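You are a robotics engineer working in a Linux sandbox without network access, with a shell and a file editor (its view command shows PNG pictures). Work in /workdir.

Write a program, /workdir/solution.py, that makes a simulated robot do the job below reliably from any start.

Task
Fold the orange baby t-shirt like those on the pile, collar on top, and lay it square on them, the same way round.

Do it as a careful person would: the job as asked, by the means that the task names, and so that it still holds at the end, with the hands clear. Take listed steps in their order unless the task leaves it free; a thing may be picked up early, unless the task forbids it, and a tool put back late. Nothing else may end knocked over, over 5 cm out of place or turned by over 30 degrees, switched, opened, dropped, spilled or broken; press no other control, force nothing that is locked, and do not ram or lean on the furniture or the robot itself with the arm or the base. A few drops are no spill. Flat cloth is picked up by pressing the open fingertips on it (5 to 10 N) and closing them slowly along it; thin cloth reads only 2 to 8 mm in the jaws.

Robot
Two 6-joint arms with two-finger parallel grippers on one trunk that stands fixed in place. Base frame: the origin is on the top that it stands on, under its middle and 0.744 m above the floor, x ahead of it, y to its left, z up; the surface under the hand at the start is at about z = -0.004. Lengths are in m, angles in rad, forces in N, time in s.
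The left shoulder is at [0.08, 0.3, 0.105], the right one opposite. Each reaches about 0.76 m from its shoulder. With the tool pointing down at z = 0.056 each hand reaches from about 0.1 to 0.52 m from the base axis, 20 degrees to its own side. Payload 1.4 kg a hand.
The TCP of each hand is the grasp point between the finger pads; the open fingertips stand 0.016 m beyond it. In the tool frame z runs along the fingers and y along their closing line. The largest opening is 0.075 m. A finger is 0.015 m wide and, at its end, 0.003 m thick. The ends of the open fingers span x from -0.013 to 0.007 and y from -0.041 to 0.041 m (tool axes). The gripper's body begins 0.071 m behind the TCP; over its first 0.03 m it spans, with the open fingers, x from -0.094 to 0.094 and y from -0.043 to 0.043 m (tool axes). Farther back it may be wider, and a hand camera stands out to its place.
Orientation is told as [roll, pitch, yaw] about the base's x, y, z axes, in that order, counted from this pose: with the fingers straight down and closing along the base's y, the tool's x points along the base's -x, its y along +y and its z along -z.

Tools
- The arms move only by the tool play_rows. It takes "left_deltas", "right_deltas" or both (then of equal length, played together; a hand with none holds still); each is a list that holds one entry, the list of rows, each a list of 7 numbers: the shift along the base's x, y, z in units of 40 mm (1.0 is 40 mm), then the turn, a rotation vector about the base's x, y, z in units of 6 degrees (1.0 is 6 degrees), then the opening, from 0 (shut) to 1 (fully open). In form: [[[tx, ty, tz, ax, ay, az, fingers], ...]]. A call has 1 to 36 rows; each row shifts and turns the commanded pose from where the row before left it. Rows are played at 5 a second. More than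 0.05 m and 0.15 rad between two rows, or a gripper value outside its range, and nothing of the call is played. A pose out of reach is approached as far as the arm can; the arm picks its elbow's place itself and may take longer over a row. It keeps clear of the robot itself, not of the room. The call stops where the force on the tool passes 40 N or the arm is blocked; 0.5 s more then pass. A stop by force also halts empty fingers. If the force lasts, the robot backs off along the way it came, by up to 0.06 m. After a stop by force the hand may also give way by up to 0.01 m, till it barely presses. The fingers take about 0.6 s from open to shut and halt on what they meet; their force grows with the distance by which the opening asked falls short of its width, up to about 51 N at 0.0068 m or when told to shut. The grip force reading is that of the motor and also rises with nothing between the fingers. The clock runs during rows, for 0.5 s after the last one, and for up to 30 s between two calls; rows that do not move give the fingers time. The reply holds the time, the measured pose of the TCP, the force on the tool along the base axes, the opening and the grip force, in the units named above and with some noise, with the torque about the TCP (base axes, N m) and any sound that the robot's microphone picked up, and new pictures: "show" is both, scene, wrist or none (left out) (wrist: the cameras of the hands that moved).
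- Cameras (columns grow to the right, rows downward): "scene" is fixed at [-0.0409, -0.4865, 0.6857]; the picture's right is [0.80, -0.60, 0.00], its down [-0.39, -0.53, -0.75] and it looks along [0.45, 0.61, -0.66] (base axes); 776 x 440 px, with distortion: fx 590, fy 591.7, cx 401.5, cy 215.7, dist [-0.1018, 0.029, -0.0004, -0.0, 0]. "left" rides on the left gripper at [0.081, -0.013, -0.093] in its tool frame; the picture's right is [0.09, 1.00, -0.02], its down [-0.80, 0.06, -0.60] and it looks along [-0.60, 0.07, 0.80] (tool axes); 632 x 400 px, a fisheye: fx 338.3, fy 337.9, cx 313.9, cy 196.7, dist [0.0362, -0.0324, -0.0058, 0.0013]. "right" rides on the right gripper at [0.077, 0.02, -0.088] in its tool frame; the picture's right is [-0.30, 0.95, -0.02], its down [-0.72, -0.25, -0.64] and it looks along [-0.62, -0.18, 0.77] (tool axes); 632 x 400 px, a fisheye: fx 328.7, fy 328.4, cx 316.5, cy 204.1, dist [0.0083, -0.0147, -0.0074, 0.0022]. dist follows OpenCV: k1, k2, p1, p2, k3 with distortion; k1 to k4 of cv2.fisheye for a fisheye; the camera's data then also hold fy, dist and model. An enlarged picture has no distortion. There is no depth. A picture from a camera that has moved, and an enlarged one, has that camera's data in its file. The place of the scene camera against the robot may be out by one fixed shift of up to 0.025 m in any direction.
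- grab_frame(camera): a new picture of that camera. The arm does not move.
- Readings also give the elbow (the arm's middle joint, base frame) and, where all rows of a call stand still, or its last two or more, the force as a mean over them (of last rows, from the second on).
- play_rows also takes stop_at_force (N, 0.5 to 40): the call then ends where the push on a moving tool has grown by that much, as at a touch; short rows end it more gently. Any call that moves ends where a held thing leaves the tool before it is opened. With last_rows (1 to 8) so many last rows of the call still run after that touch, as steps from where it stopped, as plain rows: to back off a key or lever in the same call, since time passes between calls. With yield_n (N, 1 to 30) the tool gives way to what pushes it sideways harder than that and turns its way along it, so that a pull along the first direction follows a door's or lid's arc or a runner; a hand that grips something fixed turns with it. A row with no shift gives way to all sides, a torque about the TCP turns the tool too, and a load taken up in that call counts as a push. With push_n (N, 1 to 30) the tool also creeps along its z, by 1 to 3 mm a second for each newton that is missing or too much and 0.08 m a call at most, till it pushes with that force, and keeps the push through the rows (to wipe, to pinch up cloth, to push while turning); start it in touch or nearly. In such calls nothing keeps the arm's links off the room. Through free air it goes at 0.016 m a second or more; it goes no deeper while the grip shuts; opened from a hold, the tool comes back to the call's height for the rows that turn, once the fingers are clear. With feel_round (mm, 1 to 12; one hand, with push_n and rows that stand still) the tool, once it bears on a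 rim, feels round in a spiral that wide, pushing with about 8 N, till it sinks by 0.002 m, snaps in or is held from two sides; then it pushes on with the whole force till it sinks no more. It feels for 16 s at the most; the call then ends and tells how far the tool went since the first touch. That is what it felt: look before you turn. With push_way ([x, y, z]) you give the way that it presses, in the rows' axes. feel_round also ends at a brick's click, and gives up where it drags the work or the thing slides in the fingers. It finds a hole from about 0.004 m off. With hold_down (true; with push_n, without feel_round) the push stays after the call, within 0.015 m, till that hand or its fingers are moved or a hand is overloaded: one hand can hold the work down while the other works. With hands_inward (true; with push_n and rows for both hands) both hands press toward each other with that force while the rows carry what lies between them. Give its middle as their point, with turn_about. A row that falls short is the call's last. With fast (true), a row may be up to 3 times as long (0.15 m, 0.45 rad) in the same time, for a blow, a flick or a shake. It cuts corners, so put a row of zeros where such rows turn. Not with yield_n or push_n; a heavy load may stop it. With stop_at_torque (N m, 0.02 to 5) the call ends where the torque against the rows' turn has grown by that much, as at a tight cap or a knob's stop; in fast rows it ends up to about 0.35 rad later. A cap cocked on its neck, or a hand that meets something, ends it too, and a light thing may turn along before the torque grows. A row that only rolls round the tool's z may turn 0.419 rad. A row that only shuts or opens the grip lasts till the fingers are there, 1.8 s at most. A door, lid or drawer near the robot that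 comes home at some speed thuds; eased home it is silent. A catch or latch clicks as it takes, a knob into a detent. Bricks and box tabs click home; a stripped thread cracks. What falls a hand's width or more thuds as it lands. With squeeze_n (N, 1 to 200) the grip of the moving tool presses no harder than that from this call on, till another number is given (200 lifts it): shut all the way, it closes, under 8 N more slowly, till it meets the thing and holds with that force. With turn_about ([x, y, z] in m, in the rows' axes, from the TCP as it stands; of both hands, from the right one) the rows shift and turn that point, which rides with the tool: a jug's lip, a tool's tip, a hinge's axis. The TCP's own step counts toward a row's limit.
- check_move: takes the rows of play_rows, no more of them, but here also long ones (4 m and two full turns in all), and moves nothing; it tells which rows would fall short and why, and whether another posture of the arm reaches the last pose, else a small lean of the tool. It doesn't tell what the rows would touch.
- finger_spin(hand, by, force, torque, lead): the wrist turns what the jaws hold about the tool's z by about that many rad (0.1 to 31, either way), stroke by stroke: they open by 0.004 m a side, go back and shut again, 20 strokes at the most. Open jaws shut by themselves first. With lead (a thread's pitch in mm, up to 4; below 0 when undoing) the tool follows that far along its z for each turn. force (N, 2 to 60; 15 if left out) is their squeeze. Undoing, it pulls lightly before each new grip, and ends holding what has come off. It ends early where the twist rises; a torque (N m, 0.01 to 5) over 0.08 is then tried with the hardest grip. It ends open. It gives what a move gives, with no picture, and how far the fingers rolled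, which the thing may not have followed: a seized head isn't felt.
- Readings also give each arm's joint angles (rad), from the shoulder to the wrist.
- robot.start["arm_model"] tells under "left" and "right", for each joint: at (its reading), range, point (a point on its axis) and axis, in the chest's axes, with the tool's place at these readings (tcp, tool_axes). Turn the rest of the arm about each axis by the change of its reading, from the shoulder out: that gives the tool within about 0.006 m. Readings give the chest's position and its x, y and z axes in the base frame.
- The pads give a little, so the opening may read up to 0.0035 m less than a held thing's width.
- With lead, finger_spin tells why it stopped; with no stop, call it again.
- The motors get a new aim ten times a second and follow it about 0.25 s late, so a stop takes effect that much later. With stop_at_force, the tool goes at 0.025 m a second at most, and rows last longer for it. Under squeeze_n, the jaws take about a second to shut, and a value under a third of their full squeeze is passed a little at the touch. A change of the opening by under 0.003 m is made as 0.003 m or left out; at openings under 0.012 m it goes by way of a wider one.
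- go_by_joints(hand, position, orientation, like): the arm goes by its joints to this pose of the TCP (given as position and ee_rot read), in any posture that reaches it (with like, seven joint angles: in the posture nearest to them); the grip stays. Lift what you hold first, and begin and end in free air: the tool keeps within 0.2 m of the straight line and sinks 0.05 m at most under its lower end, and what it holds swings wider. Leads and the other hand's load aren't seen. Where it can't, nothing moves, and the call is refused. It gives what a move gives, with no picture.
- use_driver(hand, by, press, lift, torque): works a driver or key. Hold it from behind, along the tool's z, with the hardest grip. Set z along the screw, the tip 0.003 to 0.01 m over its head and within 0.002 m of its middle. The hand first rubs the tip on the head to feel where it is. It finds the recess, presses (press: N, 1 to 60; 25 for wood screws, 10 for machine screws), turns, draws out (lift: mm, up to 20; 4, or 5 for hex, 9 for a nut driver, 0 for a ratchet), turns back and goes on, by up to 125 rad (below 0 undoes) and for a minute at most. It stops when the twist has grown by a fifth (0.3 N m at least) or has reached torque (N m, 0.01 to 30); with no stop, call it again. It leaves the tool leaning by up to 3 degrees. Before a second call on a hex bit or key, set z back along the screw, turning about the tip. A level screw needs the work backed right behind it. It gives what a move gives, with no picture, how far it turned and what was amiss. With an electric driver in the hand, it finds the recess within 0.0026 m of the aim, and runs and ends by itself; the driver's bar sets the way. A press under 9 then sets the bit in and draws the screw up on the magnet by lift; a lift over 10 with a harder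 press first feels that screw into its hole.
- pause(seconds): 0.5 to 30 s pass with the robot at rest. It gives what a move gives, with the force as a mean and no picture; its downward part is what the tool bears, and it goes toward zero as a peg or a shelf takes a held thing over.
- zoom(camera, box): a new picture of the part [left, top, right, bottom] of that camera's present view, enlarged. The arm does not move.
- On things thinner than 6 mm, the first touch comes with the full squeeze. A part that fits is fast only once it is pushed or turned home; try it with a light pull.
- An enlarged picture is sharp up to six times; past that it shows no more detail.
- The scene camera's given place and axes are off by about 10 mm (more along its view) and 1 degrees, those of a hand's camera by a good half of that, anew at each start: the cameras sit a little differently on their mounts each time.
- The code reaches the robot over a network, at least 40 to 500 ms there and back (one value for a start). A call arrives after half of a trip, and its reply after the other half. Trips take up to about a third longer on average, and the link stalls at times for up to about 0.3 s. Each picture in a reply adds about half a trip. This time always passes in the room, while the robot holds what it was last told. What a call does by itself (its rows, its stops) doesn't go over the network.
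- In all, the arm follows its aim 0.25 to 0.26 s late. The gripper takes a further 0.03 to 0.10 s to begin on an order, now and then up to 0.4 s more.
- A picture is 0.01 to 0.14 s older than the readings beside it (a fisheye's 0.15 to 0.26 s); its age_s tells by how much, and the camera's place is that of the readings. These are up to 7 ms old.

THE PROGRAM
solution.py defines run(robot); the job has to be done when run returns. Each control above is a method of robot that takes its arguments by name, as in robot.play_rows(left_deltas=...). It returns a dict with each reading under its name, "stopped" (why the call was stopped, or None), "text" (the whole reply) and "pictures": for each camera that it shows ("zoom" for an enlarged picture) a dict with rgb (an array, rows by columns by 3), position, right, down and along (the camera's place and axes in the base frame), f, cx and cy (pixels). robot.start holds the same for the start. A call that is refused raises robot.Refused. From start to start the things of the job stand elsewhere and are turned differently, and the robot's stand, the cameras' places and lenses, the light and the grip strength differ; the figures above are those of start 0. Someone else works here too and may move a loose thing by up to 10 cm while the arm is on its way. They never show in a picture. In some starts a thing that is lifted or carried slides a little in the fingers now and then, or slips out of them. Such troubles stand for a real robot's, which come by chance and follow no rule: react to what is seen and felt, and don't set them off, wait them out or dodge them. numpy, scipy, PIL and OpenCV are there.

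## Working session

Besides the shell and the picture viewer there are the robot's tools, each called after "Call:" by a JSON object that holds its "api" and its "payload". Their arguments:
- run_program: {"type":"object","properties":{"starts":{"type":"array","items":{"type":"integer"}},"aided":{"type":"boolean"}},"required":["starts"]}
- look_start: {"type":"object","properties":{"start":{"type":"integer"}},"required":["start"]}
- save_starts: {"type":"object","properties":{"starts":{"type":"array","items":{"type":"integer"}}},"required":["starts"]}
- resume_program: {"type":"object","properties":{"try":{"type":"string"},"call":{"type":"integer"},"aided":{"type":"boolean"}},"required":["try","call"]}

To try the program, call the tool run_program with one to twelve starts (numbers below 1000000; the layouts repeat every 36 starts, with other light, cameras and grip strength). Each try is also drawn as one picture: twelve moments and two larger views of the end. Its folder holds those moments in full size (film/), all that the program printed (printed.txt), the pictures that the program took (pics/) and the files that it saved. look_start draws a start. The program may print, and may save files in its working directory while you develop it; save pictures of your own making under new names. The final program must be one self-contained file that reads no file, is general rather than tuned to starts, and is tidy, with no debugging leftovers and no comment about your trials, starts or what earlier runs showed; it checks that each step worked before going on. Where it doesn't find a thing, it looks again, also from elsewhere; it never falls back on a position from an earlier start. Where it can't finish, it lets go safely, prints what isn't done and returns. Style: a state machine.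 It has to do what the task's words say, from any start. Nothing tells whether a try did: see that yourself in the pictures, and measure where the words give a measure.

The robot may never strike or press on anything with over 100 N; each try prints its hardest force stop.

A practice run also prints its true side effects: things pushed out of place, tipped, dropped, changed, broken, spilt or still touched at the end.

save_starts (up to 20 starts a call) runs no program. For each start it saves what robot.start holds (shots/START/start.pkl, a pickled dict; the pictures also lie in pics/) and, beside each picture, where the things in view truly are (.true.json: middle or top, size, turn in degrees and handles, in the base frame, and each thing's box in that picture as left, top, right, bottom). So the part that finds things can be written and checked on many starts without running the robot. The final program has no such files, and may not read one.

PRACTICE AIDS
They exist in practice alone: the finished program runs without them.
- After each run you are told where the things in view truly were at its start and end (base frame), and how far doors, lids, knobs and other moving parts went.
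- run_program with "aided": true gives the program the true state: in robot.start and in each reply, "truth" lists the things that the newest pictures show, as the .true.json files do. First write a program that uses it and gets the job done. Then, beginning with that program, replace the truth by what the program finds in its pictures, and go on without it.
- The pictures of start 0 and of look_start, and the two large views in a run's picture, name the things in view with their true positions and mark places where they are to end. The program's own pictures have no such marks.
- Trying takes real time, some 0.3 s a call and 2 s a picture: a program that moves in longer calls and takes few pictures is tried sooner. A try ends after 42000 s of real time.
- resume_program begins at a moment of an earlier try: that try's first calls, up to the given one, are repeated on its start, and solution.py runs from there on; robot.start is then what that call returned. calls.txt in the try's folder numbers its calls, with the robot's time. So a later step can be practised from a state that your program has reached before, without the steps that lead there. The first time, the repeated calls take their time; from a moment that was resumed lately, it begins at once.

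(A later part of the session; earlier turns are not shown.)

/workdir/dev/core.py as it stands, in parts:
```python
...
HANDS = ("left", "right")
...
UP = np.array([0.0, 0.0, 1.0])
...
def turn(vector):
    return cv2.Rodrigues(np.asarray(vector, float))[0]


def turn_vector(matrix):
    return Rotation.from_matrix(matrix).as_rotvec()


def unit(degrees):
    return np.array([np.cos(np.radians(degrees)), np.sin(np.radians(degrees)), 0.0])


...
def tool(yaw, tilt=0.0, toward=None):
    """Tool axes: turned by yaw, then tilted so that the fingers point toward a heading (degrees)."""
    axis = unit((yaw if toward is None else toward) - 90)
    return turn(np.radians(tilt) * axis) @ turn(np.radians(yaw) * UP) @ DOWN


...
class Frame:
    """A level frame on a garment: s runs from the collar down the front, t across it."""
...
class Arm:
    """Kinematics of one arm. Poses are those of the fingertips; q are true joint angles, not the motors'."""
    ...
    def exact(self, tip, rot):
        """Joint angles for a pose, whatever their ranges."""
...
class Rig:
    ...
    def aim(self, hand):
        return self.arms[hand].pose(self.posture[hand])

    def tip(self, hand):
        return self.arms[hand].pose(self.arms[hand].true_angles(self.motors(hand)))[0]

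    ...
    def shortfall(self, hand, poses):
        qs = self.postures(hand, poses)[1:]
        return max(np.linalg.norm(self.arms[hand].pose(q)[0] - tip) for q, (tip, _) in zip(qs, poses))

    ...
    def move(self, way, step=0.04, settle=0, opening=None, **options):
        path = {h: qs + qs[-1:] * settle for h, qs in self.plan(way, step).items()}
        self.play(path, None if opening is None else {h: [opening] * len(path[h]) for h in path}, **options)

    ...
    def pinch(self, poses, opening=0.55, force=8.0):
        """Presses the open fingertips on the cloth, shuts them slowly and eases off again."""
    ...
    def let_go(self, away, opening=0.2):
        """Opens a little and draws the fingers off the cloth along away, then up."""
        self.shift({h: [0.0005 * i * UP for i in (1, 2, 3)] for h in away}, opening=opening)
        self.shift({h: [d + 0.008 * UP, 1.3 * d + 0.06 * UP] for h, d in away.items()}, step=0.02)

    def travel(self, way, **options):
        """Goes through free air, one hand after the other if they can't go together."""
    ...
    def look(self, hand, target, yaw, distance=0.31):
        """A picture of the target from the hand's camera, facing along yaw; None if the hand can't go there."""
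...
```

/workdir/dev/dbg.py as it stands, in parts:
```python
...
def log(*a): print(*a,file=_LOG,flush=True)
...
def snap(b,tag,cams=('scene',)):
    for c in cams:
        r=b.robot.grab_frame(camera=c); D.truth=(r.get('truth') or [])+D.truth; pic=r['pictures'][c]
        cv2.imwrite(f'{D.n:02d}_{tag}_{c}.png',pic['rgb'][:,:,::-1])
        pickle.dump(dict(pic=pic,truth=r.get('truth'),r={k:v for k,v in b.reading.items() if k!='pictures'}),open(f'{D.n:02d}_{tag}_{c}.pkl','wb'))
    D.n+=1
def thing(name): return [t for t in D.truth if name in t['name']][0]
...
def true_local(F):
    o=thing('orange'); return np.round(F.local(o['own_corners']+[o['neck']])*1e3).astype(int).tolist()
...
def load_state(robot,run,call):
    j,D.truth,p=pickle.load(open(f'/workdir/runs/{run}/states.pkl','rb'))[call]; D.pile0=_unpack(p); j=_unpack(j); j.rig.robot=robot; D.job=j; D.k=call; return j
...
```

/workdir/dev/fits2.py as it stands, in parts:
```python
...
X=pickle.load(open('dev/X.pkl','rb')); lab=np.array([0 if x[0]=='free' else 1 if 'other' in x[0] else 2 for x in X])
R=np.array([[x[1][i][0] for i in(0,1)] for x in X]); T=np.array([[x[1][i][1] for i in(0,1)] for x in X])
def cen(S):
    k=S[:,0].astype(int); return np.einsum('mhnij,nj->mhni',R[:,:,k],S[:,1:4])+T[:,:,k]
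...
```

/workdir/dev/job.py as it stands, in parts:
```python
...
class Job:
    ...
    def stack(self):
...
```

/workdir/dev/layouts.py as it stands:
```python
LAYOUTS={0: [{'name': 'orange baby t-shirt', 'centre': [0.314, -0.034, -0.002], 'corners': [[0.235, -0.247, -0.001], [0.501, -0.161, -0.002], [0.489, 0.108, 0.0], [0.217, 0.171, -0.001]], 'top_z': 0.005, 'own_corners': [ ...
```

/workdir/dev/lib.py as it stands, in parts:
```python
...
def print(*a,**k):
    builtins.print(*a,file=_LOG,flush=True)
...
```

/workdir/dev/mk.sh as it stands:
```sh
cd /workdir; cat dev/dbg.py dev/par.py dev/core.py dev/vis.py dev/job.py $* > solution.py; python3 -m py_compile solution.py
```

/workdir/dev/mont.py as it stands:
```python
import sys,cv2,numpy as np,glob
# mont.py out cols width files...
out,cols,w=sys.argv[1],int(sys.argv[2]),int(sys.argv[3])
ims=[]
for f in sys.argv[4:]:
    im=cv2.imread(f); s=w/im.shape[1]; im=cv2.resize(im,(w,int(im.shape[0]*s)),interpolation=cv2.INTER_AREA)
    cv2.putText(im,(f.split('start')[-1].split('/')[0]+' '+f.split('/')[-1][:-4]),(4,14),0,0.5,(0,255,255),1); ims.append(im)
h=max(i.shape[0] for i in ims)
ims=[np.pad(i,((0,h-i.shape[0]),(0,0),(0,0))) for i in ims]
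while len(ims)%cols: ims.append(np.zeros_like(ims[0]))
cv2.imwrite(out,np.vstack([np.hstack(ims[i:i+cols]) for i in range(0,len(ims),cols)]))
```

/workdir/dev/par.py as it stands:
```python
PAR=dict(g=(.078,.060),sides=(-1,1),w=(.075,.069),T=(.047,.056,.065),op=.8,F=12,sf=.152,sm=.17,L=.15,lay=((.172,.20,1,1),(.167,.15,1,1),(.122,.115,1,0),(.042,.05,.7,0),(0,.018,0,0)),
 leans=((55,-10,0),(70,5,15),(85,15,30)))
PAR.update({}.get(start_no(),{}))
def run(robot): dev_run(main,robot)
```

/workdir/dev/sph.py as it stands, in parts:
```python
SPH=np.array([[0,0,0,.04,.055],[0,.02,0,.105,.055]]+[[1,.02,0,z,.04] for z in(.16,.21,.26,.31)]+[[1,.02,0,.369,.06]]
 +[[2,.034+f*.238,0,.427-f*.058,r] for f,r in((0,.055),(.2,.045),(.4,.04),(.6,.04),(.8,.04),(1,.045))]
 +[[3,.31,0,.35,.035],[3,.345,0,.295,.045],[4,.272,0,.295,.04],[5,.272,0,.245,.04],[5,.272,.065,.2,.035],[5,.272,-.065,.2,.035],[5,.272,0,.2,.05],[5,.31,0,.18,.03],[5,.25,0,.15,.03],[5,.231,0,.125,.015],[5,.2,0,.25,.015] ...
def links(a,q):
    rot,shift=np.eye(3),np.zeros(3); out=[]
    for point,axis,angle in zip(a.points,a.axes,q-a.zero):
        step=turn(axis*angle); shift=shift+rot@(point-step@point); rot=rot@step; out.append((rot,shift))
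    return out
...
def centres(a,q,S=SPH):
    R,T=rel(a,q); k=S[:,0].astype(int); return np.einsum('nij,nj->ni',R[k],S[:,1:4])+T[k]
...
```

```bash
cd /workdir && cat > dev/fits3.py <<'EOF'
exec(open('dev/fits2.py').read().split("if __name__")[0])
S=SPH; c=cen(S); r=S[:,4]; n=len(r)
t=(np.hypot(c[...,0],c[...,1])-r).reshape(len(X),-1).min(1)
own=(S[:,:1]<=1)&(S[:,0]>=3)
for i in np.where((lab==2)&(t>.05))[0][::3]:
    o=[np.where(own,np.linalg.norm(c[i,h,:,None]-c[i,h],axis=2)-r[:,None]-r,9) for h in(0,1)]; d=np.linalg.norm(c[i,0,:,None]-c[i,1],axis=2)-r[:,None]-r
    print(*[f'{x.min()*1e3:5.0f} {x.argmin()//n:2d},{x.argmin()%n:2d}' for x in o+[d]],X[i][2][0].round(1))
EOF
python3 dev/fits3.py
```

```text
   10  1,24    -3  1,15   318 24,22 [ 0.  -0.3  2.3  1.2  2.   0.7]
   20  3,24   -22  3,24   186 14,14 [ 0.9 -0.5  2.1  1.4  1.6  0. ]
  -14  1,17   174  6,24   248 22,22 [-1.3 -0.6  2.5  1.3  0.9  0.1]
  -13  2,24   199  6,13     7 18,17 [-0.2 -0.2  2.3  1.2  1.5 -0.2]
  -16  1,24   137  6,24     7 14,15 [ 0.9 -0.1  2.4  0.8  1.1 -0.2]
  -17  2,24   153  1,24   321  1,17 [-1.   0.1  2.4  1.2  1.4  0.1]
  -14  1,17   127  1,15   101 24,20 [ 0.2 -1.1  2.7  1.   0.9  1.9]
   -1  1,22   193  6,13   130 18,17 [-0.1 -1.3  2.3  1.4  1.6  0.5]
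  148  6,17    88  4,24   -10 14, 3 [1.4 1.  0.8 1.4 1.4 1. ]
   84  1,17    -7  1,22   354 24,17 [ 0.4 -0.2  2.4  0.7  1.9  1.8]
  -12  3,24   155  6,24   226 22,17 [-0.8  0.1  2.4  1.4  0.6 -0.3]
  -18  3,24   199  6,13    59 18,20 [ 0.  -1.3  2.3  1.4  1.6  0.2]
   -6  2,24   174  6,13   223  0,17 [-1.1  0.3  2.3  1.3  1.5 -0.2]
   58  3,24   -10  1,17   453  6, 7 [-0.5 -0.3  2.   1.4  1.7  0.6]
   51  1,24   197  6,13   -23 24,20 [-0.8  0.1  2.2  0.9  2.   0.4]
   16  1,24   111  1,18   207 14,24 [ 1.5 -0.1  2.7  0.4  2.5 -0.2]
   -8  3,24   126  6,24   311  6,17 [-0.9 -0.1  2.3  1.4  1.6  0.3]
  -19  1,17   197  6,15    12  1,17 [-1.7  0.2  2.5  1.2  1.1  0.8]
   96  3,24   -18  1,24     3 18,14 [0.9 0.1 1.8 1.2 1.5 0. ]
  -21  1,15   167  6,24    49 18,24 [ 0.8 -0.9  3.   0.7  1.3  1.9]
  -21  3,24   195  6,15     1 18,20 [-0.6 -1.3  2.3  1.4  1.6  0.2]
  -10  0,22   146  6,13    33  0,22 [-0.8 -0.   2.4  1.4  1.6  0.4]
   -4  1,15   174  6,15    64 17,24 [ 1.5 -1.1  2.9  0.7  1.9  1.1]
   -4  1,24    70  3,13   106 22,22 [-0.3  0.5  2.8  0.5  0.4  0.1]
   86  3,24   198  6,13     3  0,24 [-0.9  0.3  1.8  1.2  1.5  0.1]
   -6  3,24   197  6,13     1 17,20 [ 1.6 -0.9  2.3  1.4  1.6 -0.3]
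  141  4,18   -15  1,18   336  1,17 [-0.1  0.5  1.6  1.4  1.8 -0.9]
  -11  1,24   127  3,18   336 18,24 [ 0.6 -0.8  2.4  0.9  1.7 -0.2]
  -19  1,24   147  6,18   -13 20,24 [ 0.5 -0.3  2.6  0.7  1.1  0.1]
   63  3,24   -11  3,24   367  6, 7 [ 0.4  0.1  1.8  1.3  1.4 -0.2]
```

```bash
cd /workdir && cat > dev/fits3.py <<'EOF'
exec(open('dev/fits2.py').read().split("if __name__")[0])
import sys
S0=SPH.copy(); S=S0.copy(); n=len(S); k=S[:,0].astype(int); M=len(X); y=np.where(lab>0,1,-1)
B=np.array([[0.02,.06],[0.07,.035],[9,.015]])  # post: spheres (z,r), last = cylinder
own=(k[:,None]<=1)&(k>=3); mask=np.block([[own,np.ones((n,n),bool)],[np.zeros((n,n),bool),own]]); I,J=np.where(mask); ar=np.arange(M)
def ev(S,B):
    c=cen(S).reshape(M,2*n,3); r=np.tile(S[:,4],2); v=c[:,I]-c[:,J]; d=np.linalg.norm(v,axis=2)-r[I]-r[J]
    vb=np.stack([c-[0,0,B[0,0]],c-[0,0,B[1,0]],c*[1,1,0]],2); db=(np.linalg.norm(vb,axis=3)-r[:,None]-B[:,1]).reshape(M,-1)
    return v,d,vb.reshape(M,-1,3),db
mS=np.zeros_like(S);vS=mS.copy();mB=np.zeros(3);vB=mB.copy()
for it in range(int(sys.argv[1])):
    v,d,vb,db=ev(S,B); a=d.argmin(1); b=db.argmin(1); useb=db[ar,b]<d[ar,a]; m=np.minimum(db[ar,b],d[ar,a])
    g=y/(1+np.exp(np.clip(-y*m/.003,-30,30)))*np.where(y>0,2,1); g[abs(m)>.04]=0
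    G=np.zeros_like(S); GB=np.zeros(3)
    def acc(sel,idx,u):
        h,s=idx//n,idx%n; loc=np.einsum('mij,mi->mj',R[ar,h,k[s]],u/np.linalg.norm(u,axis=1)[:,None]); np.add.at(G,s[sel],(np.c_[np.zeros(M),loc,-np.ones(M)]*g[:,None])[sel])
    acc(~useb,I[a],v[ar,a]); acc(~useb,J[a],-v[ar,a]); acc(useb,b//3,vb[ar,b]); np.add.at(GB,(b%3)[useb],-g[useb])
    G+=(S-S0)/.02; G[S0[:,2]==0,2]=0; lr=.0008*(1-it/int(sys.argv[1]))
    mS=.8*mS+.2*G; vS=.95*vS+.05*G*G; S-=lr*mS/(np.sqrt(vS)+.3); mB=.8*mB+.2*GB; vB=.95*vB+.05*GB*GB; B[:,1]-=lr*mB/(np.sqrt(vB)+.3)
pc=lambda v:np.percentile(v*1e3,[0,1,5,25,50,75,95,99,100]).round()
print('coll',pc(m[lab>0]),'free',pc(m[lab==0])); print(S.round(3).tolist(),B.tolist()); np.save('dev/S.npy',S)
for i in np.where((lab>0)&(m>.008))[0]: print(lab[i],round(m[i]*1e3),('B',b[i]//3%n,b[i]%3) if useb[i] else (int(I[a[i]]),int(J[a[i]]-n)),end='; ')
EOF
time python3 dev/fits3.py 120
```

```text
coll [-26. -20. -13.  -5.   1.   8.  20.  29.  45.] free [-50. -14.  -3.  13.  28.  42.  61.  73. 114.]
[[0.0, 0.015, 0.0, 0.042, 0.074], [0.0, 0.021, 0.0, 0.102, 0.055], [1.0, 0.021, 0.0, 0.151, 0.037], [1.0, 0.014, 0.0, 0.208, 0.038], [1.0, 0.013, 0.0, 0.242, 0.044], [1.0, 0.013, 0.0, 0.308, 0.051], [1.0, 0.02, 0.0, 0.357, 0.048], [2.0, 0.036, 0.0, 0.423, 0.051], [2.0, 0.056, 0.0, 0.407, 0.074], [2.0, 0.132, 0.0, 0.414, 0.043], [2.0, 0.173, 0.0, 0.408, 0.037], [2.0, 0.225, 0.0, 0.376, 0.039], [2.0, 0.261, 0.0, 0.376, 0.049], [3.0, 0.298, 0.0, 0.353, 0.019], [3.0, 0.345, 0.0, 0.298, 0.03], [4.0, 0.258, 0.0, 0.301, 0.027], [5.0, 0.258, 0.0, 0.237, 0.025], [5.0, 0.265, 0.048, 0.211, 0.019], [5.0, 0.27, -0.051, 0.219, 0.02], [5.0, 0.264, 0.0, 0.217, 0.025], [5.0, 0.305, 0.0, 0.183, 0.016], [5.0, 0.242, 0.0, 0.148, 0.009], [5.0, 0.224, 0.0, 0.148, 0.013], [5.0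, 0.194, 0.0, 0.262, 0.009], [5.0, 0.142, 0.0, 0.223, 0.011]] [[0.02, 0.05619754041101854], [0.07, 0.04332524625066103], [9.0, -0.006867702134305959]]
1 16 (14, 23); 1 16 (14, 23); 2 36 ('B', np.int64(24), np.int64(1)); 1 10 (14, 12); 2 11 (0, -8); 1 13 (14, 12); 2 10 ('B', np.int64(9), np.int64(2)); 1 9 (14, 12); 1 14 (5, 14); 2 11 ('B', np.int64(22), np.int64(0)); 1 9 (20, 22); 2 14 ('B', np.int64(18), np.int64(1)); 1 21 (14, 24); 1 8 (8, 12); 1 20 (14, 23); 1 16 (14, 24); 1 10 (14, 3); 1 10 (4, 24); 1 13 (14, 23); 1 25 (1, 17); 2 11 (0, -5); 1 9 (14, 5); 1 26 (24, 14); 1 9 (14, 15); 1 22 (8, 15); 2 15 ('B', np.int64(24), np.int64(1)); 2 15 (1, -5); 1 15 (18, 24); 2 18 (25, 24); 1 21 (14, 20); 1 10 (14, 24); 2 19 (26, 24); 2 15 (1, -5); 1 10 (1, 24); 1 15 (14, 14); 1 24 (14, 24); 1 14 (14, 17); 2 11 ('B', np.int64(24), np.int64(1)); 1 9 (14, 14); 2 26 (14, 8); 1 10 (14, 15); 2 27 (0, -3); 1 17 (14, 24); 1 20 (14, 22); 1 10 (18, 24); 2 13 (1, -5); 2 8 ('B', np.int64(24), np.int64(1)); 1 26 (14, 17); 1 12 (14, 12); 1 11 (14, 8); 1 28 (14, 24); 1 20 (3, 17); 2 12 (2, -1); 1 20 (24, 17); 1 12 (14, 20); 1 9 (12, 8); 1 10 (8, 12); 2 39 ('B', np.int64(24), np.int64(2)); 1 27 (24, 14); 1 12 (20, 15); 1 25 (14, 24); 2 45 ('B', np.int64(24), np.int64(1)); 1 13 (14, 23); 1 17 (22, 17); 1 15 (5, 24); 2 19 ('B', np.int64(24), np.int64(2)); 1 11 (1, 24); 1 17 (14, 24); 1 11 (8, 12); 1 17 (14, 23); 1 9 (14, 17); 1 8 (14, 23); 1 16 (24, 14); 1 19 (14, 12); 1 8 (23, 17); 2 12 ('B', np.int64(24), np.int64(1)); 1 10 (24, 13); 1 14 (14, 8); 1 18 (23, 14); 1 9 (14, 8); 2 18 (0, -1); 1 11 (14, 17); 1 8 (14, 6); 2 14 (26, 18); 1 20 (14, 24); 1 13 (24, 1); 1 10 (8, 12); 2 38 ('B', np.int64(24), np.int64(2)); 1 8 (22, 14); 1 13 (14, 8); 1 14 (14, 24); 1 11 (14, 23); 2 9 (1, -3); 2 9 ('B', np.int64(24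), np.int64(1)); 1 9 (14, 15); 1 23 (14, 20); 
real	0m31.397s
user	0m25.937s
sys	0m4.858s
```

```bash
cd /workdir && sed -i 's/np.where(y>0,2,1)/np.where(y>0,12,1)/; s/^for i in np.where((lab>0)&(m>.008))\[0\]: print(lab\[i\],round(m\[i\]\*1e3),(.B.,b\[i\]\/\/3%n,b\[i\]%3)/for i in np.where((lab>0)\&(m>.006)|(lab==0)\&(m<-.022))[0]: print(lab[i],round(m[i]*1e3),("B",int(b[i]\/\/3%n),int(b[i]%3))/' dev/fits3.py && python3 dev/fits3.py 200
```

```text
coll [-47. -35. -24. -12.  -6.  -2.   5.  12.  24.] free [-55. -28. -14.   3.  18.  33.  52.  67. 107.]
[[0.0, 0.028, 0.0, 0.037, 0.07], [0.0, 0.015, 0.0, 0.095, 0.065], [1.0, 0.016, 0.0, 0.162, 0.05], [1.0, 0.016, 0.0, 0.212, 0.035], [1.0, 0.013, 0.0, 0.244, 0.044], [1.0, 0.022, 0.0, 0.305, 0.047], [1.0, 0.009, 0.0, 0.373, 0.064], [2.0, 0.037, 0.0, 0.424, 0.051], [2.0, 0.056, 0.0, 0.406, 0.077], [2.0, 0.125, 0.0, 0.409, 0.04], [2.0, 0.172, 0.0, 0.412, 0.03], [2.0, 0.232, 0.0, 0.381, 0.044], [2.0, 0.266, 0.0, 0.369, 0.052], [3.0, 0.298, 0.0, 0.351, 0.021], [3.0, 0.347, 0.0, 0.298, 0.035], [4.0, 0.258, 0.0, 0.294, 0.028], [5.0, 0.248, 0.0, 0.251, 0.023], [5.0, 0.267, 0.045, 0.208, 0.023], [5.0, 0.259, -0.048, 0.2, 0.013], [5.0, 0.266, 0.0, 0.211, 0.024], [5.0, 0.327, 0.0, 0.179, 0.011], [5.0, 0.24, 0.0, 0.148, 0.013], [5.0, 0.223, 0.0, 0.148, 0.017], [5.0, 0.2, 0.0, 0.252, 0.011], [5.0, 0.15, 0.0, 0.239, 0.025]] [[0.02, 0.07037906453398918], [0.07, 0.03930889497835106], [9.0, 0.009325968893846076]]
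0 -50 (8, 15); 0 -29 (8, 15); 2 8 ('B', 24, 2); 2 7 (0, -8); 0 -26 ('B', 24, 2); 0 -39 (14, 24); 0 -28 (14, 24); 0 -22 (14, 6); 0 -52 (8, 14); 0 -30 (8, 14); 0 -30 (24, 17); 0 -34 (14, 24); 0 -24 (14, 24); 0 -23 (12, 24); 0 -26 (14, 24); 0 -28 (14, 8); 0 -26 (14, 14); 0 -25 (14, 12); 0 -48 (12, 8); 0 -38 (14, 24); 0 -28 (14, 24); 0 -41 (12, 8); 1 9 (1, 17); 0 -46 ('B', 24, 0); 0 -41 ('B', 24, 0); 0 -29 ('B', 24, 0); 0 -27 (14, 24); 0 -31 (14, 24); 1 12 (8, 12); 0 -24 (14, 6); 2 10 ('B', 24, 2); 0 -22 (12, 14); 0 -25 (14, 24); 1 7 (14, 20); 0 -24 (5, 14); 0 -32 (14, 4); 1 6 (14, 14); 0 -24 (14, 24); 0 -38 (14, 8); 0 -27 (14, 24); 0 -26 (14, 24); 0 -29 (14, 24); 0 -24 (0, -8); 0 -43 (14, 8); 0 -22 ('B', 12, 2); 0 -24 (14, 24); 0 -22 ('B', 24, 0); 0 -23 ('B', 24, 0); 2 14 ('B', 24, 2); 2 14 (0, -3); 1 6 (14, 24); 0 -27 ('B', 24, 0); 0 -32 (24, 17); 0 -31 (24, 17); 0 -30 (2, -1); 1 9 (14, 22); 0 -25 (14, 12); 0 -32 (24, 24); 0 -39 ('B', 24, 0); 1 19 (14, 17); 0 -26 (14, 12); 0 -26 (14, 24); 0 -25 (24, 14); 0 -25 (14, 8); 0 -28 (14, 12); 0 -27 (12, 8); 0 -26 (14, 24); 0 -23 (14, 11); 0 -31 (8, 15); 0 -29 (14, 24); 0 -47 (6, 14); 0 -42 (12, 8); 0 -55 (12, 8); 0 -28 (14, 4); 0 -26 (27, 24); 0 -29 (14, 24); 1 7 (14, 17); 0 -26 (2, 17); 2 24 ('B', 24, 2); 0 -30 (25, 22); 0 -36 (8, 14); 0 -27 (6, 12); 1 11 (22, 17); 0 -35 (14, 8); 0 -24 (1, 17); 0 -49 (6, 12); 0 -30 (1, -1); 0 -26 ('B', 24, 0); 0 -28 (0, -3); 0 -28 (24, 22); 0 -26 (14, 24); 0 -23 ('B', 14, 1); 0 -23 (12, 8); 0 -27 (18, 24); 0 -29 (14, 12); 1 7 (14, 12); 0 -31 (1, -1); 0 -25 (1, -1); 0 -27 (1, -1); 0 -32 (0, -1); 0 -25 (14, 24); 0 -29 (26, 24); 0 -48 (12, 8); 0 -28 (14, 5); 0 -25 (24, 20); 0 -28 ('B', 24, 1); 0 -29 (24, 20); 0 -28 (14, 8); 0 -35 (14, 12); 0 -23 (14, 12); 0 -32 (14, 24); 0 -31 (14, 24); 0 -24 (14, 12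); 0 -27 (2, 17); 0 -32 (14, 24); 0 -31 (12, 8); 0 -33 (14, 24); 0 -32 (1, -1); 2 12 ('B', 24, 2); 0 -23 (14, 6); 0 -23 (14, 12); 0 -25 ('B', 8, 2); 1 12 (18, 12); 0 -40 (12, 8); 0 -23 (24, 23); 0 -22 (24, 24); 1 10 (14, 20); 
```

```bash
cd /workdir && grep -B2 -A2 '^strip' runs/028_start6/log.txt | cut -c1-80; python3 - <<'EOF'
import cv2,numpy as np
a=cv2.imread('runs/024_start1/12_over_right.png')[100:330,300:560]; b=cv2.imread('runs/024_start13/film/11_52s.png')[240:410,230:422]; c=cv2.imread('runs/028_start26/film/11_58s.png')[230:400,250:442]
cv2.imwrite('dev/m.png',np.hstack([cv2.resize(x,(520,460),interpolation=cv2.INTER_CUBIC) for x in[(255*(x/255)**.55).astype(np.uint8) for x in(a,b,c)]]))
EOF
```

```text
   . 43 81.3 ('l', [1, 2, -1], 0, 15.2)
   . 45 85.7 ('r', [3, 7, -5], 1, 75.1)
strip [-0.008  0.33 ] [152. 150. 148. 148. 148. 142. 138. 132.] ([-8.0, -0.0, 0.
   . 47 87.9 ('l', [-2, 9, 3], 0, 15.2) ('r', [-8, -10, -8], 0, 75.1)
draw 0.0 turn 0 skew 0 (55, -10, 0) 0.047
```

View /workdir/dev/m.png

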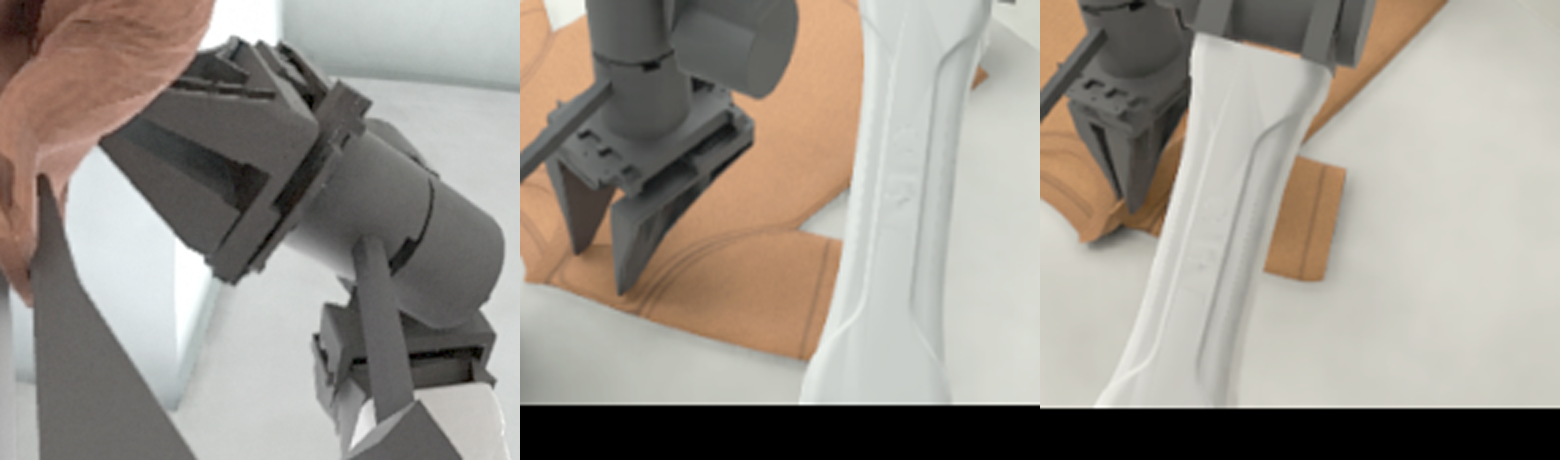

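```bash
cd /workdir && cat > dev/e13.py <<'EOF'
BULGES=np.array([[0.097,0,-.08]])
def main(robot):
    j=load_state(robot,'028_start6',45); b=j.rig; S=Frame(j.strip(-.008,0),j.strip.yaw-2)
    b.travel({'right':[(S(.3,-.2,.14),tool(S.yaw+110,60))]})
    R=tool(S.yaw-90,-39); p=S(.17,-.035)
    R=tool(S.yaw+90,-39); log(b.shortfall('left',[(p,R)]))
    b.travel({'left':[(p+.08*UP,R)]})
    b.pinch({'left':(p,R)},.8,14); snap(b,'p',('right',))
    b.move({'left':[(p+.09*UP,R)]},step=.02); snap(b,'p',('right',))
    b.move({'left':[(p+.17*UP,R)]},step=.02); snap(b,'p',('right','scene')); log(true_local(Frame(b.tip('left'),S.yaw)),b.aim('left')[1].round(2))
EOF
bash dev/mk.sh dev/e13.py
```

```text
(no output)
```

Call:
{"api": "resume_program", "payload": {"try": "runs/028_start6", "call": 45, "aided": true}}

```text
start 6: the program ran to its end; ended at 103 s after 14 calls; force stops 0; side effects: baby tee is still touched; picture: runs/030_start6/film.png
truly, at the start (base frame, m): orange baby t-shirt middle [0.347, 0.028, -0.004], its own corners (two of the hem, then the upper outer ends) [[0.513, -0.125, -0.004], [0.542, 0.142, -0.002], [0.282, 0.245, -0.003], [0.237, -0.17, -0.003]], the middle of its top edge [0.187, 0.045, -0.005], 100% lying open; folded blue baby t-shirt middle [0.393, 0.396, 0.044], turned 78.0 degrees; folded yellow baby t-shirt middle [0.389, 0.401, 0.024], turned 79.0 degrees; folded green baby t-shirt middle [0.396, 0.406, 0.004], turned 76.0 degrees
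truly, at the end (base frame, m): orange baby t-shirt middle [0.312, 0.003, 0.088], its own corners (two of the hem, then the upper outer ends) [[0.313, -0.023, 0.011], [0.338, 0.022, 0.009], [0.313, -0.004, 0.044], [0.312, 0.018, 0.029]], the middle of its top edge [0.285, 0.011, -0.002], 13% lying open; folded blue baby t-shirt middle [0.393, 0.396, 0.044], turned 78.0 degrees; folded yellow baby t-shirt middle [0.389, 0.401, 0.024], turned 79.0 degrees
```

```bash
cd /workdir && d=$(ls -d runs/030*); echo $d; cat $d/log.txt | cut -c1-200; python3 dev/mont.py dev/m.png 4 450 $d/0*_p_*.png
```

```text
runs/030_start6
   . 47 89.1 ('r', [-1, -3, -5], 1, 75.1)
3.102113225804194e-05
   . 49 91.4 ('l', [-7, 12, -7], 0, 15.2)
   . 50 92.7 ('l', [1, 5, 4], 1, 59.9)
   . 51 94.7 ('l', [12, -22, 45], 13, 59.9)
   . 52 97.0 ('l', [13, -33, 58], 16, 6.7)
shut left w=0.0067 off=[-2.  4.  2.]
   . 53 98.1 ('l', [-1, 5, -4], 2, 6.3)
   . 55 99.9 ('l', [1, 2, -11], -1, 6.3)
   . 57 101.8 ('l', [3, 0, -11], -1, 6.3)
[[13, 7, -140], [16, 58, -142], [5, 23, -107], [-5, 44, -122], [-25, 26, -153]] [[-0.32 -0.91 -0.26]
 [-0.71  0.41 -0.57]
 [ 0.63 -0.   -0.78]]
```

View /workdir/dev/m.png

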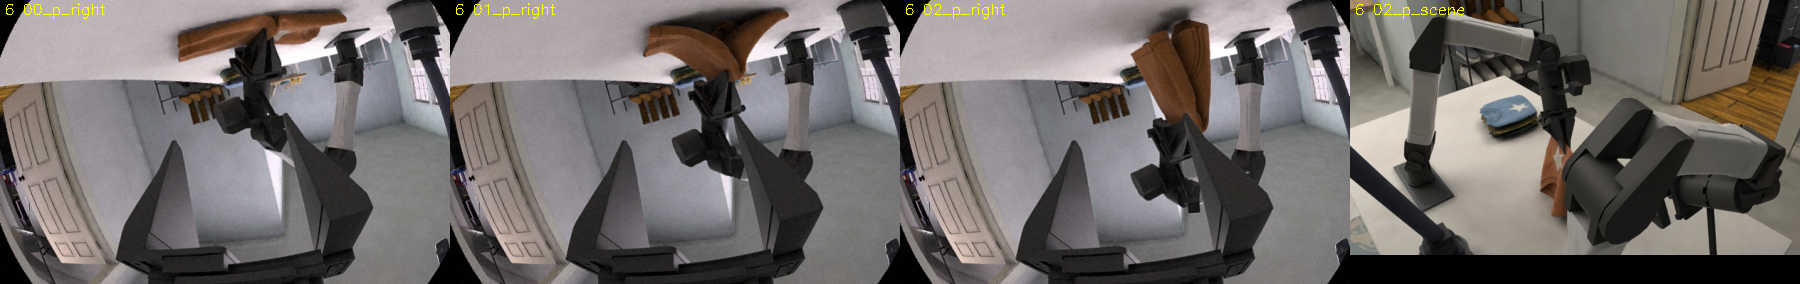

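```bash
cd /workdir; cat > dev/e13.py <<'EOF'
BULGES=np.array([[0.097,0,-.08]])
def main(robot):
    j=load_state(robot,'030_start6',57); b=j.rig; S=Frame(j.strip(-.008,0),j.strip.yaw-2)
    R=tool(S.yaw+90,-39); p=S(.17,-.035)
    b.move({'left':[(p+.19*UP,R)]},step=.02)
    b.travel({'right':[(S(.36,-.15,.16),tool(S.yaw+140,80))]}); snap(b,'p',('right',));log(true_local(Frame(b.tip('left'),S.yaw)))
    b.move({'left':[(p+s*S.u+z*UP,R) for s,z in((-.08,.17),(-.06,.14),(0,.115),(.07,.06),(.11,.025))]},step=.02); snap(b,'p',('right',))
    b.let_go({'left':.01*S.u},.3)
    b.travel({"left": [(S(0.08, 0.2, 0.16), tool(S.yaw + 70))]}); snap(b,'p',('right',))
    b.look('right',S(.2,0),S.yaw+90); log(true_local(S),thing('orange')['top_z'])
EOF
bash dev/mk.sh dev/e13.py; tail -4 runs/030_start6/calls.txt
```

```text
56 100.2 s grab_frame
57 101.8 s play_rows
58 102.1 s grab_frame
59 102.4 s grab_frame
```

Call:
{"api": "resume_program", "payload": {"try": "runs/030_start6", "call": 57, "aided": true}}

```text
start 6: the program ran to its end; ended at 120 s after 13 calls; force stops 0; side effects: none; picture: runs/031_start6/film.png
truly, at the start (base frame, m): orange baby t-shirt middle [0.347, 0.028, -0.004], its own corners (two of the hem, then the upper outer ends) [[0.513, -0.125, -0.004], [0.542, 0.142, -0.002], [0.282, 0.245, -0.003], [0.237, -0.17, -0.003]], the middle of its top edge [0.187, 0.045, -0.005], 100% lying open; folded blue baby t-shirt middle [0.393, 0.396, 0.044], turned 78.0 degrees; folded yellow baby t-shirt middle [0.389, 0.401, 0.024], turned 79.0 degrees; folded green baby t-shirt middle [0.396, 0.406, 0.004], turned 76.0 degrees
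truly, at the end (base frame, m): orange baby t-shirt middle [0.355, -0.024, 0.007], its own corners (two of the hem, then the upper outer ends) [[0.284, -0.021, 0.004], [0.314, 0.031, 0.008], [0.312, -0.009, 0.001], [0.305, 0.016, 0.006]], the middle of its top edge [0.267, 0.014, -0.003], 31% lying open; folded blue baby t-shirt middle [0.393, 0.396, 0.044], turned 78.0 degrees; folded yellow baby t-shirt middle [0.389, 0.401, 0.024], turned 79.0 degrees; folded green baby t-shirt middle [0.396, 0.406, 0.004], turned 76.0 degrees
```

```bash
cd /workdir && d=$(ls -d runs/031*); cat $d/log.txt | cut -c1-200; python3 dev/mont.py dev/m.png 2 632 $d/0*_right.png
```

```text
   . 58 102.8 ('l', [4, 0, -10], -1, 6.3)
   . 60 104.2 ('r', [-3, -5, -9], 0, 75.1)
[[16, 6, -140], [19, 57, -142], [8, 23, -107], [-2, 44, -122], [-25, 26, -153]]
   . 62 109.1 ('l', [-8, -1, 4], -1, 6.3)
   . 64 111.4 ('l', [-7, -1, 2], 0, 22.2)
   . 65 113.0 ('l', [0, -4, 3], 0, 22.2)
   . 67 115.5 ('l', [9, -12, 5], 1, 22.2)
   . 70 119.7 ('r', [-2, 5, -2], 1, 75.1)
[[160, -37, 12], [167, 23, 16], [181, -15, 9], [164, 5, 14], [131, -12, 5]] 0.033
```

View /workdir/dev/m.png

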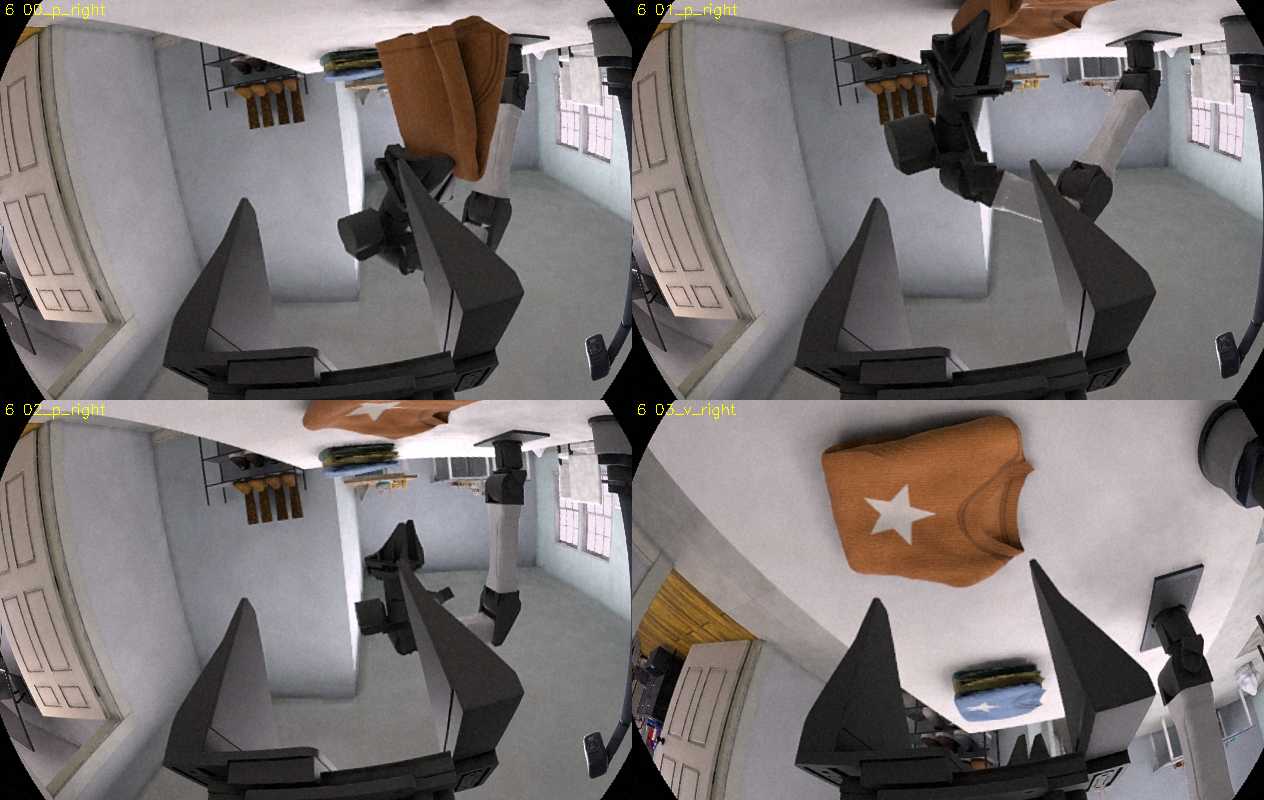

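```bash
cd /workdir; python3 - <<'EOF'
s=open('dev/sph.py').read()
a=s.index('def links')
s='''SPH=np.array([[0,.02,0,.04,.065],[0,.02,0,.10,.06],[1,.02,0,.16,.045],[1,.02,0,.21,.04],[1,.02,0,.26,.042],[1,.02,0,.31,.047],[1,.015,0,.37,.06],
[2,.05,0,.41,.065],[2,.125,0,.41,.04],[2,.175,0,.40,.035],[2,.225,0,.38,.04],[2,.268,0,.37,.05],[3,.31,0,.345,.025],[3,.347,0,.298,.038],[4,.265,0,.295,.033],
[5,.268,0,.245,.032],[5,.245,.03,.205,.025],[5,.245,-.03,.205,.025],[5,.305,.03,.205,.025],[5,.305,-.03,.205,.025],[5,.255,0,.17,.028],[5,.232,0,.135,.014],[5,.2,0,.252,.012],[5,.15,0,.23,.025]])
'''+s[a:]
open('dev/sph.py','w').write(s)
EOF
python3 dev/fits3.py 1 | head -1; cat > dev/feas.py <<'EOF'
import pickle,numpy as np
np.set_printoptions(suppress=True,precision=3,linewidth=170)
exec(open('dev/core.py').read()+open('dev/sph.py').read()+open('dev/layouts.py').read())
s=pickle.load(open('shots/0/start.pkl','rb')); A={h:Arm(s['arm_model'][h],np.array(s['chest position']),s['pictures'][h]) for h in HANDS}; a=A['left']
own=(SPH[:,:1]<=1)&(SPH[:,0]>=3); r=SPH[:,4]
def ok(p,R,a=a):
    q=a.exact(p,R)
    if not np.all((q>a.low)&(q<a.high)) or np.linalg.norm(a.pose(q)[0]-p)>.003: return False
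    if np.linalg.norm((p+R@a.wrist-a.base)[:2])<.06: return False
    c=centres(a,q); return (np.linalg.norm(c[:,None]-c,axis=2)-r[:,None]-r)[own].min()>0
def pose(F,s,z,way,lean,tilt=39): return F(s,way*.035,z),turn(np.radians(-lean)*F.v)@tool(F.yaw-90*way,-tilt)
def pile(k):
    p=LAYOUTS[k][1]; return Frame(np.array(p['centre'])-0.089*unit(p['yaw']-90)+.01*UP,p['yaw']-90)
if __name__=='__main__':
  for k in range(36):
    P=pile(k); out=f'{k:2d} '
    for way in(-1,1):
        for s_,z in((-.02,.17),(0,.13),(.07,.09),(.152,.02)):
            L=[l for l in range(-80,101,5) if ok(*pose(P,s_,z,way,l))]; out+=f'{L[0]:4d}..{L[-1]:3d}' if L else '    --   '
        out+=' |'
    print(out)
EOF
python3 dev/feas.py
```

```text
coll [-31. -29. -23. -13.  -7.  -1.   7.  17.  24.] free [-46. -29. -18.   0.  16.  31.  52.  66. 114.]
 0     --     30.. 80   0.. 80 -15.. 80 |    --       --     15.. 80  -5.. 85 |
 1     --       --       --     35.. 70 |  75.. 90  70.. 80  55.. 70 -35.. 75 |
 2   60.. 80  45.. 80  30.. 90  30.. 90 |   0..100  -5.. 95  -5.. 90  -5.. 90 |
 3     --       --       --     45.. 50 |  85.. 90  80.. 80  65.. 65 -45.. 60 |
 4   40.. 80  25.. 90  10.. 90   5.. 85 |  25.. 95  10.. 90   0.. 90  -5.. 85 |
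 5     --       --     15.. 75 -15.. 75 |    --       --     20.. 70 -10.. 85 |
 6     --       --     45.. 70  20.. 80 |  -5.. 90 -15.. 80 -20.. 80 -20.. 80 |
 7   15.. 25   0.. 35 -15.. 65 -30.. 60 |    --       --       --     10.. 80 |
 8     --     50.. 80  35.. 85  30.. 90 |   0..100  -5..100  -5.. 90  -5.. 90 |
 9   50.. 80  25.. 80   5.. 90   0.. 85 |  45.. 80  20.. 85   5.. 90  -5.. 85 |
10     --       --       --       --    |  75..100  75.. 95  70.. 90  65.. 80 |
11     --       --       --       --    | -80..-80  90.. 90  85.. 90  80.. 80 |
12     --       --       --      0.. 80 |    --       --    -10.. 60 -30.. 50 |
13   35.. 90  15.. 80  -5.. 80 -10.. 80 |    --       --     15.. 85   0.. 85 |
14     --       --       --     15.. 70 |    --       --    -30.. 65 -40.. 50 |
15     --       --       --     20.. 60 |    --       --    -25..-20 -45.. 45 |
16     --       --       --       --    |    --       --       --    -55..-40 |
17     --       --     50.. 65  25.. 80 |  -5.. 90 -15.. 80 -20.. 80 -25.. 80 |
18     --       --       --       --    | -80..-80    --       --       --    |
19     --       --       --       --    |  80..100  80.. 95  70.. 90  65.. 80 |
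20     --       --      0.. 75 -20.. 70 |    --       --     25.. 70  -5.. 85 |
21     --       --     35.. 60  -5.. 85 |    --       --     10.. 80 -20.. 70 |
22     --       --       --     -5.. 75 |    --       --     10.. 65 -25.. 55 |
23     --       --       --     10.. 80 |  20.. 35   5.. 45 -15.. 70 -25.. 70 |
24     --       --       --       --    |  80..100  80..100  75.. 95  70.. 90 |
25     --       --     30.. 80  10.. 85 |   5.. 90  -5.. 80 -15.. 75 -20.. 80 |
26     --       --       --     30.. 60 |    --     85.. 85    --    -45.. 50 |
27     --       --     25.. 80   5.. 85 |  25.. 90   5.. 80  -5.. 75 -15.. 80 |
28   10.. 95   0.. 85 -10.. 90 -10.. 85 |    --     55.. 70  25.. 80  15.. 90 |
29   25.. 95  15.. 95  10.. 90  10.. 90 |  25..100  15.. 95  10.. 90  10.. 90 |
30     --       --     20.. 80  10.. 85 |  15.. 90   0.. 80 -10.. 80 -15.. 80 |
31     --       --       --       --    |  85.. 95  85.. 95  75.. 90  70.. 75 |
32     --       --     15.. 80  -5.. 85 |    --     25.. 80   0.. 80 -15.. 80 |
33     --       --       --     50.. 70 |  70.. 95  65.. 85  55.. 85  40.. 80 |
34     --     30.. 80   0.. 75 -15.. 80 |    --       --     20.. 80  -5.. 85 |
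35     --       --     30.. 75   5.. 85 |  45.. 45  15.. 65  -5.. 70 -20.. 80 |
```

```bash
cd /workdir && cat > dev/feas2.py <<'EOF'
exec(open('dev/feas.py').read().split("if __name__")[0])
import sys
a=A[sys.argv[1]]
def solve(p,R,e,near):
    el=R.T@e
    def res(q):
        t,rr=a.pose(q); c=centres(a,q); d=(np.linalg.norm(c[:,None]-c,axis=2)-r[:,None]-r)[own]
        return np.r_[100*(t-p),rr@el-e,.15*turn_vector(rr@R.T),40*np.minimum(d-.005,0),20*min(np.linalg.norm((t+rr@a.wrist-a.base)[:2])-.06,0),40*np.minimum(c[15:,2]-r[15:],0)]
    o=least_squares(res,np.clip(near,a.low+.01,a.high-.01),bounds=(a.low,a.high),ftol=1e-3,max_nfev=25); q=o.x; rr=a.pose(q)[1]
    return q,np.degrees(np.linalg.norm(o.fun[:6])),-np.degrees(turn_vector(rr@R.T)@e)
for k in range(36):
    P=pile(k); out=f'{k:2d} '
    for way in(-1,1):
        best=(1e9,'')
        for sk in(-30,-15,0,15,30):
            near=a.exact(*pose(P,.152,.02,way,30)); E=[];Ls=[]
            for back,up,share in((0,.02,0),(.08,.085,1),(.155,.14,1)):
                ex=way*.035*np.sin(np.radians(sk))*share; p=P(.152,way*.035,up+ex)-(back+ex)*unit(P.yaw+sk); y=P.yaw+sk*share
                M=turn(np.radians(sk*share)*unit(y)); near,e,l=solve(p,M@tool(y-90*way,-39),M@unit(y+90),near); E.append(round(e)); Ls.append(round(l))
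            c=max(E)+.3*abs(sk)
            if c<best[0]: best=(c,f'sk{sk:+3d} {E} {Ls}'.ljust(38))
        out+=best[1]+'|'
    print(out,flush=True)
EOF
time python3 dev/feas2.py left
```

```text
 0 sk +0 [0, 0, 1] [0, 0, 33]            |sk-15 [0, 0, 0] [0, 0, 17]            |
 1 sk+30 [1, 0, 0] [26, 0, 16]           |sk+15 [0, 0, 0] [2, 0, 0]             |
 2 sk +0 [1, 1, 2] [24, 26, 40]          |sk +0 [0, 0, 0] [9, 0, 0]             |
 3 sk+30 [2, 0, 1] [29, 0, 27]           |sk-15 [5, 2, 2] [10, 75, 90]          |
 4 sk +0 [0, 0, 1] [6, 6, 23]            |sk +0 [0, 0, 0] [6, 0, 12]            |
 5 sk+15 [0, 0, 1] [0, 0, 26]            |sk-15 [0, 0, 9] [0, 0, 34]            |
 6 sk+15 [1, 0, 1] [18, 4, 23]           |sk +0 [0, 0, 0] [2, 0, 0]             |
 7 sk +0 [0, 0, 0] [0, 0, 1]             |sk-30 [0, 0, 0] [8, 0, 26]            |
 8 sk +0 [1, 1, 2] [26, 29, 45]          |sk +0 [0, 0, 0] [8, 0, 0]             |
 9 sk +0 [0, 0, 1] [0, 3, 26]            |sk +0 [0, 0, 1] [0, 2, 23]            |
10 sk+15 [14, 3, 13] [55, 37, 48]        |sk +0 [2, 1, 1] [59, 66, 72]          |
11 sk+30 [26, 1, 12] [30, 9, 25]         |sk +0 [1, 2, 2] [75, 80, 85]          |
12 sk+30 [0, 0, 17] [0, 0, 46]           |sk +0 [0, 0, 12] [0, 0, 23]           |
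13 sk +0 [0, 0, 0] [0, 0, 15]            |sk-15 [0, 0, 0] [0, 0, 11]            |
14 sk+30 [1, 0, 7] [13, 0, 37]           |sk +0 [0, 0, 5] [4, 0, -13]           |
15 sk+30 [1, 0, 43] [16, 1, 52]          |sk +0 [0, 1, 11] [1, -9, -8]          |
16 sk+30 [4, 0, 44] [27, 3, 34]          |sk+15 [7, 0, 9] [36, 1, 4]            |
17 sk+15 [1, 0, 1] [19, 4, 24]           |sk +0 [0, 0, 0] [3, 0, 0]             |
18 sk+30 [17, 1, 28] [18, 9, 8]          |sk +0 [20, 9, 21] [66, 90, 84]        |
19 sk+30 [11, 1, 1] [46, 36, 20]         |sk +0 [2, 1, 1] [58, 68, 75]          |
20 sk+15 [0, 0, 1] [0, 0, 6]             |sk-30 [0, 0, 1] [0, 0, 18]            |
21 sk+30 [0, 0, 5] [0, 0, 25]            |sk-15 [0, 0, 0] [0, 0, 17]            |
22 sk+30 [0, 0, 33] [0, 0, 63]           |sk-15 [0, 0, 12] [0, 0, 21]           |
23 sk+30 [0, 0, 0] [6, 0, 20]            |sk +0 [0, 0, 0] [0, 0, 6]             |
24 sk+15 [31, 19, 29] [62, 52, 47]       |sk +0 [1, 1, 1] [69, 74, 78]          |
25 sk+15 [0, 0, 0] [9, 0, 18]            |sk +0 [0, 0, 0] [1, 0, 0]             |
26 sk+30 [1, 0, 13] [22, 0, 36]          |sk+15 [1, 0, 0] [-1, 0, 14]           |
27 sk+15 [0, 0, 0] [3, 0, 18]            |sk +0 [0, 0, 0] [0, 0, 8]             |
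28 sk +0 [0, 0, 0] [3, 0, 0]             |sk +0 [0, 1, 3] [11, 20, 47]          |
29 sk +0 [0, 0, 0] [13, 7, 15]           |sk +0 [0, 0, 0] [8, 6, 13]            |
30 sk+15 [0, 0, 0] [6, 0, 13]            |sk +0 [0, 0, 0] [0, 0, 1]             |
31 sk+30 [15, 0, 4] [42, 3, 33]          |sk +0 [1, 1, 1] [65, 74, 81]          |
32 sk+15 [0, 0, 0] [0, 0, 14]            |sk +0 [0, 0, 1] [0, 0, 27]            |
33 sk+15 [2, 0, 4] [36, 15, 41]          |sk-15 [3, 1, 1] [10, 63, 75]          |
34 sk +0 [0, 0, 1] [0, 0, 36]            |sk-15 [0, 0, 0] [0, 0, 22]            |
35 sk+15 [0, 0, 4] [1, 0, 41]            |sk +0 [0, 0, 0] [0, 0, 19]            |
real	0m36.789s
user	0m36.909s
sys	0m0.063s
```

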